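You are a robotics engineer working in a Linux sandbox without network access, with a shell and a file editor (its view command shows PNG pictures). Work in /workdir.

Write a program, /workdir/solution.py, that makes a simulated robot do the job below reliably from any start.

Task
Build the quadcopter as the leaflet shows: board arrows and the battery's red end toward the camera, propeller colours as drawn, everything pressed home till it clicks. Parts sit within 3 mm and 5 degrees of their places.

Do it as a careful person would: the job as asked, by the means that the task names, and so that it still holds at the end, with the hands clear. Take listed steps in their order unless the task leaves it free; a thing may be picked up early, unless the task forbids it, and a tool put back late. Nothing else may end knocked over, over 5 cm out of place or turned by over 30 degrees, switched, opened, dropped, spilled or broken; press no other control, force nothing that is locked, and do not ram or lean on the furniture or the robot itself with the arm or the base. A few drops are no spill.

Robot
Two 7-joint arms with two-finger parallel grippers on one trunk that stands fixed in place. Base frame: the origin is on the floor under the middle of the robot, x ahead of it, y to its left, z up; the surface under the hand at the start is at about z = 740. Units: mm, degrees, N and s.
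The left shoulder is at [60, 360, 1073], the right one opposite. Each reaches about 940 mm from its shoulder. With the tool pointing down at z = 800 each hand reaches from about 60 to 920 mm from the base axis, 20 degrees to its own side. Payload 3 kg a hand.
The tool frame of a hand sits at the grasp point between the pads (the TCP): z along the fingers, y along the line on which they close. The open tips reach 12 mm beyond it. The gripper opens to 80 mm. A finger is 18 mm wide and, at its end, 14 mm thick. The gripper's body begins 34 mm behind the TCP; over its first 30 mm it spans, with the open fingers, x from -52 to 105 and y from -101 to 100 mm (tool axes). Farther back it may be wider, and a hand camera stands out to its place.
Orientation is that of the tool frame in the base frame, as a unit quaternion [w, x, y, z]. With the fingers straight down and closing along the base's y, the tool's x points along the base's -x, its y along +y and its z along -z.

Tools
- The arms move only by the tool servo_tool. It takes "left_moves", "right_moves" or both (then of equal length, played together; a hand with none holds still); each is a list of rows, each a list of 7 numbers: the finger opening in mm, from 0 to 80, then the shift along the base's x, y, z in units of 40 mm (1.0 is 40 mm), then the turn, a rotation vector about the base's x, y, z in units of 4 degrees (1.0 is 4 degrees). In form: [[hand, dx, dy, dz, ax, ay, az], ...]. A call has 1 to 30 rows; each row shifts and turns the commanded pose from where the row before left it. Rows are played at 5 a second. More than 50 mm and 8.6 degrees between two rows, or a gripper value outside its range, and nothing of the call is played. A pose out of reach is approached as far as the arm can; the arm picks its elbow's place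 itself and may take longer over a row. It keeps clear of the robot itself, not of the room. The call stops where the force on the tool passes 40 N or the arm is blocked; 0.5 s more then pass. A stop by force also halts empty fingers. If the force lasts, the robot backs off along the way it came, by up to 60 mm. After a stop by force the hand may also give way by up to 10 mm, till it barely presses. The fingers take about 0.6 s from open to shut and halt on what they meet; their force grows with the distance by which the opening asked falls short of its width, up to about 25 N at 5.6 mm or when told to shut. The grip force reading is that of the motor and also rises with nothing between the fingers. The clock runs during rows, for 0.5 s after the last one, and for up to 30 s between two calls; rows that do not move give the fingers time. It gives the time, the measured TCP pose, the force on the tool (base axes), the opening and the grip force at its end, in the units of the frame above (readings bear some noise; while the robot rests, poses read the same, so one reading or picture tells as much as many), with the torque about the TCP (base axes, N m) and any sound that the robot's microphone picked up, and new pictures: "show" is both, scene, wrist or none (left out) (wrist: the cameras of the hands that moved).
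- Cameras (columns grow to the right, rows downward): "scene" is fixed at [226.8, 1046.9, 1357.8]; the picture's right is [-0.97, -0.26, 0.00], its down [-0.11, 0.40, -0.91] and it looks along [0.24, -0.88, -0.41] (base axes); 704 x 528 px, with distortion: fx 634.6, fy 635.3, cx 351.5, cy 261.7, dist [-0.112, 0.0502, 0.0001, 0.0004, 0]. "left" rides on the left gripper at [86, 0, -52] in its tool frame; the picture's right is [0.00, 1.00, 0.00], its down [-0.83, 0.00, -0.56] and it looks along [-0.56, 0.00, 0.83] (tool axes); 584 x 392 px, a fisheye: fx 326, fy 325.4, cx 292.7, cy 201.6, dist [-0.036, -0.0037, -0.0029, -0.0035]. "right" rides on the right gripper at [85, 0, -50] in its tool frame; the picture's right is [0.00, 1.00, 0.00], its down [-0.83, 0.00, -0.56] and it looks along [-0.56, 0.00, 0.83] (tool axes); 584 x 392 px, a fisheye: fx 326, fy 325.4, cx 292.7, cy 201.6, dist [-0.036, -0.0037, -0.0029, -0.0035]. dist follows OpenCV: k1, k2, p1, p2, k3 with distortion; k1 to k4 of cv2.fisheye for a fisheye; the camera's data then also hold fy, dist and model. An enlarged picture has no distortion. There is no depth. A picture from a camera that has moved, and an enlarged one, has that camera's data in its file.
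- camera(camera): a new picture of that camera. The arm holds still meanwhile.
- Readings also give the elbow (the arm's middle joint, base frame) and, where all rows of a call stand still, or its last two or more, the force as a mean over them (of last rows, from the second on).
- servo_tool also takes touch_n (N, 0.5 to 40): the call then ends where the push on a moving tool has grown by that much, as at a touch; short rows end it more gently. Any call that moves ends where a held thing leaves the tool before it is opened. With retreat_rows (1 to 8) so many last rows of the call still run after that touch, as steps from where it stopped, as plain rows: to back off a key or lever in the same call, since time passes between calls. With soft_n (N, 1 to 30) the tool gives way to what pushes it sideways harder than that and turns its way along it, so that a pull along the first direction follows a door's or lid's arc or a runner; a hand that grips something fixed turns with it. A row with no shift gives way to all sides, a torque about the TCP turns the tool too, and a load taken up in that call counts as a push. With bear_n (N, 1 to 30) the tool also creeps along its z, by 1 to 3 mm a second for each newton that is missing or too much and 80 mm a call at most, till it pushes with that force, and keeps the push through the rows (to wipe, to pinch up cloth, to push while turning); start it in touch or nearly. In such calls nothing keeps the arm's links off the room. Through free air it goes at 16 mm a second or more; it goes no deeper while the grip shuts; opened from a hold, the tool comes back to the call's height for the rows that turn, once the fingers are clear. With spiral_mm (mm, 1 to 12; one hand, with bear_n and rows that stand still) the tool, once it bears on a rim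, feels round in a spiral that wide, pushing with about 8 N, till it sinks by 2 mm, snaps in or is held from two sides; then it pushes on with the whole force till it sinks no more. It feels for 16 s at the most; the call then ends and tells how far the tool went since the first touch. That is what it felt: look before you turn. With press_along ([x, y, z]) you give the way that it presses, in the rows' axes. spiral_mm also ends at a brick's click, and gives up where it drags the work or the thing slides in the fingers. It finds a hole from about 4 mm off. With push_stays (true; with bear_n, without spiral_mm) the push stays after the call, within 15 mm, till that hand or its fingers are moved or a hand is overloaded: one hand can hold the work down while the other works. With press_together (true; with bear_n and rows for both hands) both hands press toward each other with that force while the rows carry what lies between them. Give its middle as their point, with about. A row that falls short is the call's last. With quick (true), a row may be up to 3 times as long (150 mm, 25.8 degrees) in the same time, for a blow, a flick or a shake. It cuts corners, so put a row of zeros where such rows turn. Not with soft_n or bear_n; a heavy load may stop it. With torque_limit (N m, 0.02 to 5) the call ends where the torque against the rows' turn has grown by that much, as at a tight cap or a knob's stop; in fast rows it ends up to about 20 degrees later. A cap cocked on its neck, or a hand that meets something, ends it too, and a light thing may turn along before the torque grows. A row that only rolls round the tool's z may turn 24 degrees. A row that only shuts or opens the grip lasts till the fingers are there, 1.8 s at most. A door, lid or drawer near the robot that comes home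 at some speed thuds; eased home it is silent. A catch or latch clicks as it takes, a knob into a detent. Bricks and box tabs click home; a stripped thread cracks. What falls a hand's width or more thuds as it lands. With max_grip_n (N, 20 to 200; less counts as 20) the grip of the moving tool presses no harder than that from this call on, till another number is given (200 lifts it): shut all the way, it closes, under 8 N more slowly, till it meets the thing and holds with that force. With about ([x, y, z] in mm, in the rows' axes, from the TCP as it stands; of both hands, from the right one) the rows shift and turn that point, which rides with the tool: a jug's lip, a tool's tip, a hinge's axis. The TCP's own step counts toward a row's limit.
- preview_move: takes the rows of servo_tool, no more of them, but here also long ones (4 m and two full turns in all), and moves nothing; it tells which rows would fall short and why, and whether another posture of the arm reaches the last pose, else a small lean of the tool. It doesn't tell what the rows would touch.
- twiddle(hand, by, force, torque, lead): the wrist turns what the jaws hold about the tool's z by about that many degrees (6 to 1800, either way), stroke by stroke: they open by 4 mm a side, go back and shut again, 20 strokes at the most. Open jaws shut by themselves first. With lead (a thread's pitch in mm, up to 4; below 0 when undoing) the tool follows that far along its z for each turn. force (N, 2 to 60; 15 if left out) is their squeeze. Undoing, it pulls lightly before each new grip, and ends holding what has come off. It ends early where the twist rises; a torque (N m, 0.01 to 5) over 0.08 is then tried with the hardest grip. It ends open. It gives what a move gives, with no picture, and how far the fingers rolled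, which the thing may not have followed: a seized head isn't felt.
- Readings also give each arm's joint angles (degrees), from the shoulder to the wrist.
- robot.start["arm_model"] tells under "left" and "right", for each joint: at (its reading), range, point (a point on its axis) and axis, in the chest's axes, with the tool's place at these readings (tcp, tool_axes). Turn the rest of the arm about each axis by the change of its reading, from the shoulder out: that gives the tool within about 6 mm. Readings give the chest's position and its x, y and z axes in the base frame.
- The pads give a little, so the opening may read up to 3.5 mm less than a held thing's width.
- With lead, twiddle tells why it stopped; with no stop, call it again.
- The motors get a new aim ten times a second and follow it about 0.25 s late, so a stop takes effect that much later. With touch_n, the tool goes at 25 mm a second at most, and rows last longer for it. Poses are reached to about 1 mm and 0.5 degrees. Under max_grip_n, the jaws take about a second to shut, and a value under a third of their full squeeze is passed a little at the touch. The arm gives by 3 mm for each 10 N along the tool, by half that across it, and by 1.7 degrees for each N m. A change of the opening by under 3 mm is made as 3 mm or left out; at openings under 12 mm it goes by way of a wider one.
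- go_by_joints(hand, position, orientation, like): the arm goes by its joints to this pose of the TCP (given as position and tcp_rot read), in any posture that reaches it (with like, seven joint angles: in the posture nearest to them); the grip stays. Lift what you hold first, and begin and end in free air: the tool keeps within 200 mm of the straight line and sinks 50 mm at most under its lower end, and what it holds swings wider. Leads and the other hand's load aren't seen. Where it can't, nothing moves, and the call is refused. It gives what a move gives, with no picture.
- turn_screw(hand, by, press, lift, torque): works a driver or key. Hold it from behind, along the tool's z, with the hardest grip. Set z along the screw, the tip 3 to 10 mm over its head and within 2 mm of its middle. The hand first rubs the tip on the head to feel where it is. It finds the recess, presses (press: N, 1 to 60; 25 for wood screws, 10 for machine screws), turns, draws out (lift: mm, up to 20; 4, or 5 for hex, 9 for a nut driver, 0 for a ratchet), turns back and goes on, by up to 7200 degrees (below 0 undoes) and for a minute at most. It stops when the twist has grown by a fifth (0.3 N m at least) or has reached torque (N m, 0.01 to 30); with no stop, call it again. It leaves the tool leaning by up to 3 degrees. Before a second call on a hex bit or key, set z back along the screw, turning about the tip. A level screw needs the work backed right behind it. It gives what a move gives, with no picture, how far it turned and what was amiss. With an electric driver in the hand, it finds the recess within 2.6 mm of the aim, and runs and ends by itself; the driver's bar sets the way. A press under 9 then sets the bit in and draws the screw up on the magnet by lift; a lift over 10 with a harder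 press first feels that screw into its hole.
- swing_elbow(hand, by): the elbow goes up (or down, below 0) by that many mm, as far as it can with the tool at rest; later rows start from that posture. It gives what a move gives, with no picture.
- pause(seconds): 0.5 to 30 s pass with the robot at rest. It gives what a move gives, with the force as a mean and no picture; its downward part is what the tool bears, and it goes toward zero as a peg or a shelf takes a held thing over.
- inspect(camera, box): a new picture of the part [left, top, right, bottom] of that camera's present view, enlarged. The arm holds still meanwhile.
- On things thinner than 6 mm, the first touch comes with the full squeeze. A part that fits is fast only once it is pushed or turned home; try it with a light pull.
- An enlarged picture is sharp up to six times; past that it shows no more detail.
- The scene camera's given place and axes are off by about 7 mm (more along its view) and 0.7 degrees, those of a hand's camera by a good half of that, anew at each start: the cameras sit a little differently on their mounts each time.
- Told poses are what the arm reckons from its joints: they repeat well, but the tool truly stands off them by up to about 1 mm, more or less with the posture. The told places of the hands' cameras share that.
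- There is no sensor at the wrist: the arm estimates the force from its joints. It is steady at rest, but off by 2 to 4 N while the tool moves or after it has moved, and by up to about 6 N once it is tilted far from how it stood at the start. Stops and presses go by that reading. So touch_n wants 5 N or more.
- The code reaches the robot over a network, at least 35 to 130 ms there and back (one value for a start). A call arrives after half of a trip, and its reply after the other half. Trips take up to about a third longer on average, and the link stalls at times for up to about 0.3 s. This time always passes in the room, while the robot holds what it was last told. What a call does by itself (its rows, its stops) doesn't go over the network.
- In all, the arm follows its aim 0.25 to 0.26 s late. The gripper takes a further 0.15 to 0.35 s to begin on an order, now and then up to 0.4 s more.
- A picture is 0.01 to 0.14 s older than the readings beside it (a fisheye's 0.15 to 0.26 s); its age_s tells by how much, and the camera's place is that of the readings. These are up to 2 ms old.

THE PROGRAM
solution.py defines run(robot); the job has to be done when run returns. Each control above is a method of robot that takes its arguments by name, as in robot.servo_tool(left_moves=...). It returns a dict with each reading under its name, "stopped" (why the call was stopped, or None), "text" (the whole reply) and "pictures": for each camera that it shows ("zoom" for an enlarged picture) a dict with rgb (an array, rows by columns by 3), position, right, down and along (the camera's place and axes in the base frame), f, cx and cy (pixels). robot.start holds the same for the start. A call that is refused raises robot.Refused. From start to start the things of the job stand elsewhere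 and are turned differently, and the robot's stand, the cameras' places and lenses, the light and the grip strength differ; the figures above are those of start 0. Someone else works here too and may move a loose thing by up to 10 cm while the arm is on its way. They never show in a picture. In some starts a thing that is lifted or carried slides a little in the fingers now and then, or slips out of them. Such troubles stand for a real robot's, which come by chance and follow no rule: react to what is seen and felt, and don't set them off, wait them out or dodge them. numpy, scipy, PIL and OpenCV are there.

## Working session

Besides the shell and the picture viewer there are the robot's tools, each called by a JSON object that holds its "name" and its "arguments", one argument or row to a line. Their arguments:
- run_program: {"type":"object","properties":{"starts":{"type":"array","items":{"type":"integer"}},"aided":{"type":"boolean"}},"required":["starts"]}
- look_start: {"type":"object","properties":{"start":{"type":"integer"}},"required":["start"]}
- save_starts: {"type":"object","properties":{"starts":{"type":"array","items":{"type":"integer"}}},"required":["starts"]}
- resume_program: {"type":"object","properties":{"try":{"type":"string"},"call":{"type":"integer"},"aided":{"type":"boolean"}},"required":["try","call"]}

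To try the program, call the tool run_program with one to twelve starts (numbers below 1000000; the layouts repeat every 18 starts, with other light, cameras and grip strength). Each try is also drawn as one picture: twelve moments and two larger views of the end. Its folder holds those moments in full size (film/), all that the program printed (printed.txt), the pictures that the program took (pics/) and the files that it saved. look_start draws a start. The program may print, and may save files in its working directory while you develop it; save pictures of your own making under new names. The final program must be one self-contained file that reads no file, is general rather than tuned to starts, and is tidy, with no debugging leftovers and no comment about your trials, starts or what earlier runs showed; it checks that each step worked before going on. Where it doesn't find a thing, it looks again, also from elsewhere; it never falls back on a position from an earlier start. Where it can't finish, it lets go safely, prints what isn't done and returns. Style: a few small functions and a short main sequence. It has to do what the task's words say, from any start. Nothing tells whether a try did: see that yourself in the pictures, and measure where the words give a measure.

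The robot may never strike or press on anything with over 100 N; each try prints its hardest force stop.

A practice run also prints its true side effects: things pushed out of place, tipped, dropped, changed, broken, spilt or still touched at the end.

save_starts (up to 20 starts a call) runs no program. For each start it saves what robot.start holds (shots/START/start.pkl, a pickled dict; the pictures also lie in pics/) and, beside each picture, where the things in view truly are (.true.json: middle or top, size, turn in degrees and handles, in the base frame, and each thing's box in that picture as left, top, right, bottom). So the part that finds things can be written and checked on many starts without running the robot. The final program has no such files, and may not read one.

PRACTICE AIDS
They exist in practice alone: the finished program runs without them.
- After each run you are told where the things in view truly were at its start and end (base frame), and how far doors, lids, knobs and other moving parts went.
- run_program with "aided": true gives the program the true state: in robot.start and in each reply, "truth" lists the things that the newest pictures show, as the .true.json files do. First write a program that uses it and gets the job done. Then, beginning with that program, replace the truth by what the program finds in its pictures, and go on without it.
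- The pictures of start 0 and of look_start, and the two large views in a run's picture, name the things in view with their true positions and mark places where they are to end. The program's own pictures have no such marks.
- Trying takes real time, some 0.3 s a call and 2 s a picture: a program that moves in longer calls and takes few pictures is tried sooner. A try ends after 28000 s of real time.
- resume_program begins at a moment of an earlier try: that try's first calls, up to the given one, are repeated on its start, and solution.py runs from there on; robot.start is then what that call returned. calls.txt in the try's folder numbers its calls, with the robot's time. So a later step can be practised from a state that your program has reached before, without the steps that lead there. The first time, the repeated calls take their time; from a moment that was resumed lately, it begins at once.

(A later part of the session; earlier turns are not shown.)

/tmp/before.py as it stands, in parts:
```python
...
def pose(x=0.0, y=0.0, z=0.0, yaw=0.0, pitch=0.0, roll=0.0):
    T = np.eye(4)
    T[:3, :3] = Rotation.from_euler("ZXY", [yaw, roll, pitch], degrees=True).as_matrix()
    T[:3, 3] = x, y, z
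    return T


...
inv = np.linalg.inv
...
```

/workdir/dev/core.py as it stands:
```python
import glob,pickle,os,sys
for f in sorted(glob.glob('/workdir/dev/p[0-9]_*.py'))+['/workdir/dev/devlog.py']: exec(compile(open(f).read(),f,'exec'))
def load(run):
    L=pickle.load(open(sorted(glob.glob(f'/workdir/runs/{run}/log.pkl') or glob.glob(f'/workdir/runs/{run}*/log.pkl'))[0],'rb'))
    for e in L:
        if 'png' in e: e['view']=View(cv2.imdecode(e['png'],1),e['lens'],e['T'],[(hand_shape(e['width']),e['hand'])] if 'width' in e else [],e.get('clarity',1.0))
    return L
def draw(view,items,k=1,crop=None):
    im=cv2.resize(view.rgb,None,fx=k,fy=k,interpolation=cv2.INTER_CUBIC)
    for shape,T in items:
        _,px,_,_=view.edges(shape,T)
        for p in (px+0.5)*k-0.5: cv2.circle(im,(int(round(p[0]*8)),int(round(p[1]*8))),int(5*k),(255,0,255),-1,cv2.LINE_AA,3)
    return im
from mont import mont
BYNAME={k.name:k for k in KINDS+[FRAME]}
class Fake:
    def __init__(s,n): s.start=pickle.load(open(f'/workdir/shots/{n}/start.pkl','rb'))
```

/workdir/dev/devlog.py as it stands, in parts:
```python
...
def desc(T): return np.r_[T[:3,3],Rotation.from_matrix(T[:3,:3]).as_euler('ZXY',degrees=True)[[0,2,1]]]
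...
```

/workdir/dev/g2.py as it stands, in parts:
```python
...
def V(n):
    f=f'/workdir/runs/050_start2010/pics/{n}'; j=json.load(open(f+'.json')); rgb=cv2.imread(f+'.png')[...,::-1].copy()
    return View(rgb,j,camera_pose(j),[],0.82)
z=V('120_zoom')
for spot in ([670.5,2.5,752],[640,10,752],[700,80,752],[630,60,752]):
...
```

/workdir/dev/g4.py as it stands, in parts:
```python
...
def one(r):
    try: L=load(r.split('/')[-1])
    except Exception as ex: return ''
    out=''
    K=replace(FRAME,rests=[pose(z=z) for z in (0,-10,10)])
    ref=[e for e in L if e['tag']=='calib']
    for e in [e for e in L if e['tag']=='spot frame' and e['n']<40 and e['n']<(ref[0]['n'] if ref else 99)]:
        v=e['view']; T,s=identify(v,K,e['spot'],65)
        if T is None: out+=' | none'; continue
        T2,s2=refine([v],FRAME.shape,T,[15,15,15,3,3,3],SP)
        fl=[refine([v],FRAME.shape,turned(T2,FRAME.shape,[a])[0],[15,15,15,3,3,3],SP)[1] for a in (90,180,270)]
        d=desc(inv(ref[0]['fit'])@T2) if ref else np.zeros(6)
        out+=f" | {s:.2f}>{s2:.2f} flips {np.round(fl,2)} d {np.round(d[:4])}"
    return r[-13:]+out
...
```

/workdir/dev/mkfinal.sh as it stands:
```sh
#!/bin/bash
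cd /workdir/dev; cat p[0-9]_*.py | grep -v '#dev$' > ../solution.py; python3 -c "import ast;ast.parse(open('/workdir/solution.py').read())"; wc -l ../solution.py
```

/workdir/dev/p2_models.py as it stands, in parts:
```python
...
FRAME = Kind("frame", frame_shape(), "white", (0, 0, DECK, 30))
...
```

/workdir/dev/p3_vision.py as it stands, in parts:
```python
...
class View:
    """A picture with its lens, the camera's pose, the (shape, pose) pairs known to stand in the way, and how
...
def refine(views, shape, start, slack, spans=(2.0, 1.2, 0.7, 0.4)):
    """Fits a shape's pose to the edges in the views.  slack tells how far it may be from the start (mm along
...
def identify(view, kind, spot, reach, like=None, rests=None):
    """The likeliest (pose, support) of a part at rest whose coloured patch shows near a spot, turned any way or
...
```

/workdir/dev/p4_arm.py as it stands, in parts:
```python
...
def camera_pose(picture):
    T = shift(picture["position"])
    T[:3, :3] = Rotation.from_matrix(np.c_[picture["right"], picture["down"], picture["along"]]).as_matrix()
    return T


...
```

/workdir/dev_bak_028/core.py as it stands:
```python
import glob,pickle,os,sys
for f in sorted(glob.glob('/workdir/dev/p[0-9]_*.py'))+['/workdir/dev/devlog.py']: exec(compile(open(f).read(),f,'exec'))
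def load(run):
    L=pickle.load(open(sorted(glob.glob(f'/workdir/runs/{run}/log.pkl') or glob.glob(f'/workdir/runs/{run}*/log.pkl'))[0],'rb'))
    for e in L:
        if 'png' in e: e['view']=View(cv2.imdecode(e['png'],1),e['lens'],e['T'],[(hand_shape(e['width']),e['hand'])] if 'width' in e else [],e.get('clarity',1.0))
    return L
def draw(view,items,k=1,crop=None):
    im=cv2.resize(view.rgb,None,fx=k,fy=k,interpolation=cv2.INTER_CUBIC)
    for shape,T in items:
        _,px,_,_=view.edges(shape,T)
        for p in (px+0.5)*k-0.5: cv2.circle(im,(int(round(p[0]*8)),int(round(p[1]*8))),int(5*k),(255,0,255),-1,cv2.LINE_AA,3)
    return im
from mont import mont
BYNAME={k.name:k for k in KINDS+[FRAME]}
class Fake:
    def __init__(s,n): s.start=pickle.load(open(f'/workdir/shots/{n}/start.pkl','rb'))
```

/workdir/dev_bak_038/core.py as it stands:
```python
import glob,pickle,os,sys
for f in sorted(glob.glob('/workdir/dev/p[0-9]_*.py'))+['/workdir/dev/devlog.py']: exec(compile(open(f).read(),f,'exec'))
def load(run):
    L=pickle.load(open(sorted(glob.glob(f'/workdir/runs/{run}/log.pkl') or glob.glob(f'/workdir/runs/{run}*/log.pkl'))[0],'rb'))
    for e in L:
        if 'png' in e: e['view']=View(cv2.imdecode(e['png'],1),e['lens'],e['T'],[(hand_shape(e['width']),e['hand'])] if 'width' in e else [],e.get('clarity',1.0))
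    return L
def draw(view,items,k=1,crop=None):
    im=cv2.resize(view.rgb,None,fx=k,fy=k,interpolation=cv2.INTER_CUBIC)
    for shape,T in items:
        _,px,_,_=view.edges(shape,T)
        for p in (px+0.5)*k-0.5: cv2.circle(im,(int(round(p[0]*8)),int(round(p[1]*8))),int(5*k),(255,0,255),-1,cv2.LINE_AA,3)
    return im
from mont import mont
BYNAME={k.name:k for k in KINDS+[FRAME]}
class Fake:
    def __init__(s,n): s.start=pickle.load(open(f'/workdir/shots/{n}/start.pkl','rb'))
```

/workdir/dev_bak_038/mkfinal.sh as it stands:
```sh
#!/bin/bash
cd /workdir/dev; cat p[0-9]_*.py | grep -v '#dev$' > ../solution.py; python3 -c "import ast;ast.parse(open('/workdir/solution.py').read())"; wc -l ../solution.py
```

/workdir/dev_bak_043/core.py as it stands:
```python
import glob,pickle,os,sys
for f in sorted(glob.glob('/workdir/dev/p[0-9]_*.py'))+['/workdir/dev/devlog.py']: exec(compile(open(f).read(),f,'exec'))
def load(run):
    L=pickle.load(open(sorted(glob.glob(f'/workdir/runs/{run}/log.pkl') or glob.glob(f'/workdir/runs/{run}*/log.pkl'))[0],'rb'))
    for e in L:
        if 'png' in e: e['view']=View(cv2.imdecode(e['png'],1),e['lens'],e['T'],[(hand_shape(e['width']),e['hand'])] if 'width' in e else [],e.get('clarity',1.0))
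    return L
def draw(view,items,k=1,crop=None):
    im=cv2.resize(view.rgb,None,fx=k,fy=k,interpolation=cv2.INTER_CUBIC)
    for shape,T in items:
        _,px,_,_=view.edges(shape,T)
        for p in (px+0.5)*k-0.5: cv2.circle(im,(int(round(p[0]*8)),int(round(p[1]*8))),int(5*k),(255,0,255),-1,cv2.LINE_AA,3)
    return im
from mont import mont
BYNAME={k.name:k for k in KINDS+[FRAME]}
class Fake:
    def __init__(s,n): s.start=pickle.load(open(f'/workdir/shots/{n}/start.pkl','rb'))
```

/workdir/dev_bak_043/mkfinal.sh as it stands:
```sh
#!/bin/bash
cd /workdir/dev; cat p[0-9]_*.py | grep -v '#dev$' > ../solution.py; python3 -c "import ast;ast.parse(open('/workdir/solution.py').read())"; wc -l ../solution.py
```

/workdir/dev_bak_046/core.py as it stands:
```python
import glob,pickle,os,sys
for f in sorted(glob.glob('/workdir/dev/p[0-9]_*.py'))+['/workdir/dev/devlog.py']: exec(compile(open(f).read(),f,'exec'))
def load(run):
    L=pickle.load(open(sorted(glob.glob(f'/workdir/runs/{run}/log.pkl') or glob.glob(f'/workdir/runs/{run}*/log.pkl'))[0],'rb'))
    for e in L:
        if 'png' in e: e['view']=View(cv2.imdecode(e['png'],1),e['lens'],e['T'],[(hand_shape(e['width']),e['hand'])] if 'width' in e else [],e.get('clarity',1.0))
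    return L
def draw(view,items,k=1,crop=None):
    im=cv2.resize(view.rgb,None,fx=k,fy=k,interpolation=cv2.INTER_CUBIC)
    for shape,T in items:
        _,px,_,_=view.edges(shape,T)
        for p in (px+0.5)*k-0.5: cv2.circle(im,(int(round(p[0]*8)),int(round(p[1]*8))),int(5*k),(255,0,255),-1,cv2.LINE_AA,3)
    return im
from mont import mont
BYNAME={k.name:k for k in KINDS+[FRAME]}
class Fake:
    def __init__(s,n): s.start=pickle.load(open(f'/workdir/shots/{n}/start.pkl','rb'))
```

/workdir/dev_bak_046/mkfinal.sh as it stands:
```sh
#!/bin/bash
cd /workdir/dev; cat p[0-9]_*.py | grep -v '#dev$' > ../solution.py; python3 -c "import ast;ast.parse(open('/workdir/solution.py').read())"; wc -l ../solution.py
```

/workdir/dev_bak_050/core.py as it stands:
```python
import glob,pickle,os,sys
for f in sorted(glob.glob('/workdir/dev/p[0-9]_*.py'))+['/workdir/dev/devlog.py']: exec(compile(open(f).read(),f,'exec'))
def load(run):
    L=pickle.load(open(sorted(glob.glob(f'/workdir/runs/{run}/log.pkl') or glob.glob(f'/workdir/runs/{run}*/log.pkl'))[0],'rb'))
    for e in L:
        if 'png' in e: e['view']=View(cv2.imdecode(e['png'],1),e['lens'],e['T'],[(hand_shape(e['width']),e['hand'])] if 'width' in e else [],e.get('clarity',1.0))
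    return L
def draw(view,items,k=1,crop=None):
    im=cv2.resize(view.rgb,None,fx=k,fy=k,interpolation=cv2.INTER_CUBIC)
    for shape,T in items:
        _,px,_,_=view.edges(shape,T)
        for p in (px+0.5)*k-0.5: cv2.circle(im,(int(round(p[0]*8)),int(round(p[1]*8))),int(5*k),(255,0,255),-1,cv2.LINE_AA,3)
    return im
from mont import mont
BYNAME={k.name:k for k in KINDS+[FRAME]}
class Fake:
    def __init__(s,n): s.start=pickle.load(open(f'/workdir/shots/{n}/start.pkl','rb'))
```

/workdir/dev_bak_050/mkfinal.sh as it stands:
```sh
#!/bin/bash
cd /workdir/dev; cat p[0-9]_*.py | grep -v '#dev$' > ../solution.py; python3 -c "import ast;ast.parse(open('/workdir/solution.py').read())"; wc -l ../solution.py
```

```bash
cd /workdir/dev; cat > g5.py <<'E'
from core import *
import json,time
SP=(4,3,2,1.2,0.7,0.45); SL=[15, 15, 0.7, 0.2, 0.2, 3]
def V(n):
    f=f'/workdir/runs/050_start2010/pics/{n}'; j=json.load(open(f+'.json')); rgb=cv2.imread(f+'.png')[...,::-1].copy()
    return View(rgb,j,camera_pose(j),[],0.82)
z=V('120_zoom'); K=replace(FRAME,rests=[pose()])
for spot in ([670.5,2.5,752],[640,10,752],[700,80,752],[630,60,752]):
    T,s=identify(z,K,np.array(spot,float),65); T2,s2=refine([z],K.shape,T,SL,SP); print(spot,round(s,2),desc(T),round(s2,2),desc(T2))
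for r in sorted(glob.glob('/workdir/runs/0[34][0-9]_*')):
    try: L=load(r.split('/')[-1])
    except Exception: continue
    ref=[e for e in L if e['tag']=='calib']
    for i,e in enumerate(L):
        if e['tag']=='spot frame' and len(ref)>=8 and e['n']>ref[7]['n']:
            v=e['view']; T,s=identify(v,K,e['spot'],65)
            if T is None: print(r[-13:],e['n'],'none'); continue
            T2,s2=refine([v],K.shape,T,SL,SP)
            nxt=next((f for f in L[i:] if f['tag']=='frame' and f['support']>0.7),None)
            print(r[-13:],e['n'],f"{e['support']:.2f} {s:.2f}>{s2:.2f}",desc(T2),nxt and desc(inv(nxt['fit'])@T2))
E
time python3 g5.py
```

```text
[670.5, 2.5, 752] 1.01 [673.14  41.04 738.46 -90.51  -0.38   0.26] 1.01 [673.23  41.27 738.18 -90.52  -0.35   0.29]
[640, 10, 752] 1.01 [673.14  41.04 738.46 -90.51  -0.38   0.26] 1.01 [673.23  41.27 738.18 -90.52  -0.35   0.29]
[700, 80, 752] 1.01 [673.14  41.04 738.46 -90.51  -0.38   0.26] 1.01 [673.24  41.27 738.18 -90.52  -0.35   0.29]
[630, 60, 752] 1.01 [673.15  41.05 738.45 -90.51  -0.38   0.26] 1.01 [673.24  41.27 738.18 -90.52  -0.35   0.29]
040_start1086 78 0.23 0.22>0.24 [779.6  -93.66 739.71  82.45  -0.02   0.05] [143.83 292.8   -0.67 170.28  -0.04   0.07]
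040_start1086 79 0.41 0.84>0.84 [482.35  39.58 740.   -87.82  -0.02  -0.04] [-0.59  0.82 -0.22  0.01  0.   -0.06]
040_start1086 80 0.56 0.76>0.76 [482.23  39.1  740.44 -87.8    0.1    0.02] [-0.12  0.68  0.21  0.02  0.13  0.01]
040_start1086 84 0.26 0.30>0.31 [ 742.3  -139.95  739.73   90.62   -0.1     0.1 ] [188.67 253.77  -0.67 178.45  -0.13   0.12]
040_start1086 85 0.26 0.27>0.27 [774.95  17.98 740.19 -82.83  -0.02  -0.19] [ 32.1  292.38  -0.15   5.     0.01  -0.2 ]
040_start1086 86 0.69 0.70>0.69 [481.9   39.73 741.48 -87.83  -0.05  -0.06] [-0.75  0.38  1.25  0.   -0.02 -0.08]
047_start1131 542 0.25 0.25>0.24 [892.44 105.93 739.86  96.34  -0.07   0.01] [-137.9   245.36   -0.04 -161.25   -0.03   -0.05]
047_start1131 543 0.35 0.31>0.33 [438.51 -27.71 740.25 -89.98  -0.06  -0.  ] [  90.2  -169.23   -0.07   12.43   -0.1     0.06]
047_start1131 544 0.32 0.34>0.34 [435.6   58.34 740.13 -89.68   0.06   0.14] [   6.79 -190.57   -0.24   12.73    0.02    0.2 ]
047_start1131 547 0.28 0.30>0.30 [ 444.24 -234.83  740.27  -81.97    0.04   -0.11] [ 291.25 -119.1     0.08   20.44    0.     -0.05]
047_start1131 548 0.27 0.29>0.31 [923.66   4.98 739.69  89.78   0.13   0.17] [ -46.02  297.55   -0.12 -167.8     0.16    0.11]
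047_start1131 549 0.24 0.29>0.29 [921.27  22.18 740.38  90.48   0.04  -0.14] [ -62.3   291.52    0.56 -167.11    0.07   -0.21]
047_start1131 552 0.30 0.32>0.32 [ 351.07 -219.24  739.55 -121.33    0.06    0.02] [ 296.05 -213.45   -0.75  -18.92    0.07    0.09]
047_start1131 555 0.31 0.32>0.32 [356.27 -52.16 739.79  44.76  -0.04  -0.01] [ 131.76 -244.29   -0.6   147.17   -0.06   -0.08]
047_start1131 558 0.29 0.31>0.31 [446.52 -87.12 740.31 -74.55   0.11  -0.06] [ 146.5  -148.63    0.04   27.86    0.06   -0.01]
047_start1131 559 0.32 0.33>0.33 [907.26 -93.85 740.05  44.6   -0.07   0.16] [ 54.03 302.78   0.28 147.02  -0.09   0.09]
047_start1131 567 0.21 0.23>0.24 [ 887.64 -176.69  740.28  -83.      0.01    0.  ] [139.14 301.42   0.54  19.41  -0.03   0.06]
047_start1131 568 0.22 0.26>0.27 [918.82  24.43 740.16  89.81  -0.06  -0.26] [ -63.97  288.65    0.34 -167.77   -0.03   -0.32]
047_start1131 569 0.19 0.25>0.26 [918.59  27.19 739.88  89.5    0.02   0.2 ] [ -66.62  287.82    0.06 -168.09    0.05    0.13]
047_start1131 572 0.24 0.27>0.27 [ 377.87 -267.64  740.29    0.69   -0.     -0.03] [ 337.56 -176.87    0.05  103.11   -0.07   -0.07]
047_start1131 575 0.31 0.34>0.34 [493.52 -52.32 740.13  90.56   0.07  -0.01] [ 102.42 -110.22   -0.11 -167.02    0.11   -0.08]
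047_start1131 576 0.47 0.58>0.58 [ 621.16   23.83  739.7  -102.44   -0.18   -0.01] [ 0.6  -1.93 -0.45 -0.03 -0.2   0.05]
047_start1131 579 0.21 0.20>0.22 [ 932.64 -174.22  740.22  -73.82    0.1     0.02] [127.06 344.84   0.53  28.6    0.05   0.07]
047_start1131 580 0.20 0.19>0.19 [ 887.14 -268.6   740.02   87.43   -0.04   -0.09] [ 229.02  320.7     0.34 -170.16   -0.01   -0.15]
047_start1131 581 0.23 0.26>0.26 [905.08  30.03 739.94  83.84   0.05  -0.01] [ -66.49  274.02    0.1  -173.74    0.08   -0.08]
047_start1131 585 0.29 0.34>0.34 [ 442.48 -145.77  740.11  112.13   -0.02    0.07] [ 204.66 -139.97   -0.13 -145.45    0.03    0.02]
047_start1131 586 0.28 0.30>0.30 [883.08  22.27 740.4   44.38  -0.07  -0.22] [-54.18 254.2    0.54 146.8   -0.09  -0.29]
047_start1131 587 0.24 0.27>0.29 [882.46  37.13 739.93  45.33   0.01  -0.02] [-68.56 250.4    0.06 147.74  -0.01  -0.09]
047_start1131 590 0.31 0.31>0.32 [ 342.81 -178.45  739.91 -157.19    0.01    0.08] [ 257.99 -230.28   -0.42  -54.78    0.06    0.13]
047_start1131 593 0.31 0.31>0.32 [ 345.87  -23.15  739.99 -157.08    0.     -0.11] [ 105.67 -260.69   -0.43  -54.67    0.05   -0.06]
047_start1131 596 0.32 0.34>0.33 [369.93   4.18 740.06 179.78  -0.05  -0.11] [  73.8  -243.06   -0.35  -77.81    0.01   -0.08]
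047_start1131 600 0.29 0.22>0.22 [910.79 -17.66 739.7   90.24   0.12   0.12] [ -21.14  289.85   -0.1  -167.35    0.16    0.06]
047_start1131 601 0.20 0.22>0.23 [ 897.96 -291.44  740.15  -82.93    0.      0.01] [248.99 336.17   0.49  19.49  -0.04   0.07]
047_start1131 602 0.21 0.24>0.24 [ 394.34 -302.52  740.37   60.47   -0.      0.02] [ 368.09 -153.29    0.17  162.88   -0.     -0.05]
047_start1131 605 0.24 0.29>0.30 [ 318.92 -296.56  739.56   45.09    0.05   -0.01] [ 378.48 -228.23   -0.73  147.51    0.03   -0.08]
047_start1131 608 0.53 0.58>0.59 [ 620.47   22.52  740.1  -102.32   -0.12    0.04] [ 2.03 -2.32 -0.05  0.09 -0.13  0.11]
047_start1131 611 0.23 0.22>0.22 [ 889.67 -220.49  740.43   98.64    0.02   -0.02] [ 181.48  312.83    0.72 -158.95    0.06   -0.08]
047_start1131 615 0.26 0.27>0.25 [926.85 -24.6  739.74  90.04  -0.04  -0.06] [ -17.82  307.03   -0.05 -167.55   -0.01   -0.12]
047_start1131 616 0.27 0.29>0.29 [ 439.41 -251.81  740.29  104.44    0.03    0.07] [ 308.87 -120.17    0.11 -153.14    0.08    0.02]
047_start1131 617 0.28 0.31>0.31 [ 887.84 -243.85  739.84   42.61   -0.01    0.1 ] [204.69 316.06   0.14 145.02  -0.03   0.03]
047_start1131 620 0.30 0.32>0.32 [ 359.12 -210.38  739.72   45.28   -0.04    0.09] [ 285.67 -207.49   -0.58  147.69   -0.06    0.03]
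047_start1131 623 0.32 0.31>0.31 [358.75 -52.01 739.87  43.89   0.04  -0.  ] [ 131.08 -241.9    -0.52  146.3     0.02   -0.07]
047_start1131 626 0.27 0.28>0.29 [ 452.16 -111.93  740.07   96.95    0.02    0.05] [ 169.52 -137.79   -0.18 -160.64    0.06   -0.  ]
047_start1131 630 0.23 0.23>0.23 [ 888.76 -175.07  740.11   98.62    0.07   -0.  ] [ 137.32  302.18    0.37 -158.96    0.12   -0.06]
047_start1131 631 0.21 0.27>0.27 [906.25 -47.01 739.71 -36.29  -0.     0.14] [  8.5  291.73  -0.08  66.12  -0.07   0.15]
047_start1131 632 0.23 0.26>0.27 [882.51  38.38 740.12  44.51  -0.21   0.27] [-69.79 250.18   0.25 146.92  -0.23   0.2 ]
047_start1131 635 0.23 0.24>0.24 [ 366.91 -286.19  740.37 -171.87    0.1     0.09] [ 358.03 -183.59    0.13  -69.45    0.16    0.13]
047_start1131 638 0.32 0.35>0.35 [493.32 -52.71 740.41  90.27   0.07   0.2 ] [ 102.84 -110.33    0.17 -167.32    0.1     0.14]
047_start1131 639 0.51 0.50>0.58 [ 621.09   23.61  739.62 -102.46   -0.16    0.05] [ 0.83 -1.95 -0.52 -0.05 -0.18  0.12]
047_start1131 642 0.22 0.21>0.23 [ 939.54 -173.42  739.78   96.12   -0.11    0.08] [ 124.79  351.41    0.1  -161.47   -0.07    0.02]
047_start1131 643 0.20 0.19>0.19 [ 894.89 -267.69  740.03  -90.74   -0.12    0.23] [226.46 328.08   0.35  11.67  -0.15   0.29]
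047_start1131 644 0.22 0.25>0.26 [904.94  29.79 740.09  84.07  -0.03   0.01] [ -66.22  273.93    0.25 -173.52   -0.01   -0.06]
047_start1131 648 0.30 0.33>0.34 [ 441.72 -147.7   740.06  112.82    0.     -0.01] [ 206.7  -140.3    -0.18 -144.77    0.06   -0.06]
047_start1131 649 0.27 0.29>0.29 [883.29  23.01 739.91  44.92  -0.1    0.15] [-54.95 254.25   0.05 147.33  -0.12   0.08]
047_start1131 650 0.25 0.29>0.29 [910.63   4.26 740.31  98.51  -0.05   0.17] [ -42.51  284.98    0.49 -159.07   -0.01    0.11]
047_start1131 653 0.32 0.31>0.33 [ 344.24 -176.65  740.27 -156.85    0.02    0.11] [ 255.92 -229.28   -0.06  -54.44    0.07    0.17]
047_start1131 656 0.30 0.31>0.31 [ 441.14  -16.76  739.76 -127.07    0.11    0.19] [  78.94 -169.02   -0.56  -24.66    0.12    0.26]
047_start1131 659 0.32 0.33>0.36 [364.31   3.98 739.7  179.61   0.14  -0.21] [  75.2  -248.51   -0.72  -77.98    0.21   -0.18]
047_start1131 663 0.29 0.23>0.24 [908.35  -7.47 740.11 -74.19   0.1    0.  ] [-30.57 285.27   0.3   28.22   0.05   0.05]
047_start1131 664 0.19 0.23>0.22 [ 899.15 -290.18  739.56  -81.81    0.11   -0.15] [247.51 337.07  -0.1   20.61   0.07  -0.09]
047_start1131 665 0.19 0.25>0.26 [ 394.71 -298.61  739.99   59.09   -0.02   -0.02] [ 364.19 -153.77   -0.21  161.5    -0.03   -0.09]
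047_start1131 668 0.24 0.26>0.27 [ 310.82 -303.14  740.05   59.21   -0.02   -0.03] [ 386.64 -234.72   -0.24  161.62   -0.03   -0.1 ]
047_start1131 671 0.64 0.46>0.46 [627.71  20.5  740.17 -98.17   0.15  -0.04] [2.44 5.18 0.04 4.25 0.12 0.02]
real	2m48.345s
user	2m45.955s
sys	0m2.367s
```

```bash
cd /workdir/dev; ./mkfinal.sh; awk 'length>125' ../solution.py | head; grep -n "trace\|note(\|DEBUG\|#dev\|save_state\|\.ref\b" ../solution.py | head; python3 -m pyflakes ../solution.py 2>&1 | head; mkdir -p /workdir/dev_bak_051; cp p*.py /workdir/dev_bak_051/; cp ../solution.py /workdir/dev_bak_051/final_051.py
```

```text
1704 ../solution.py
python3.13: No module named pyflakes
```

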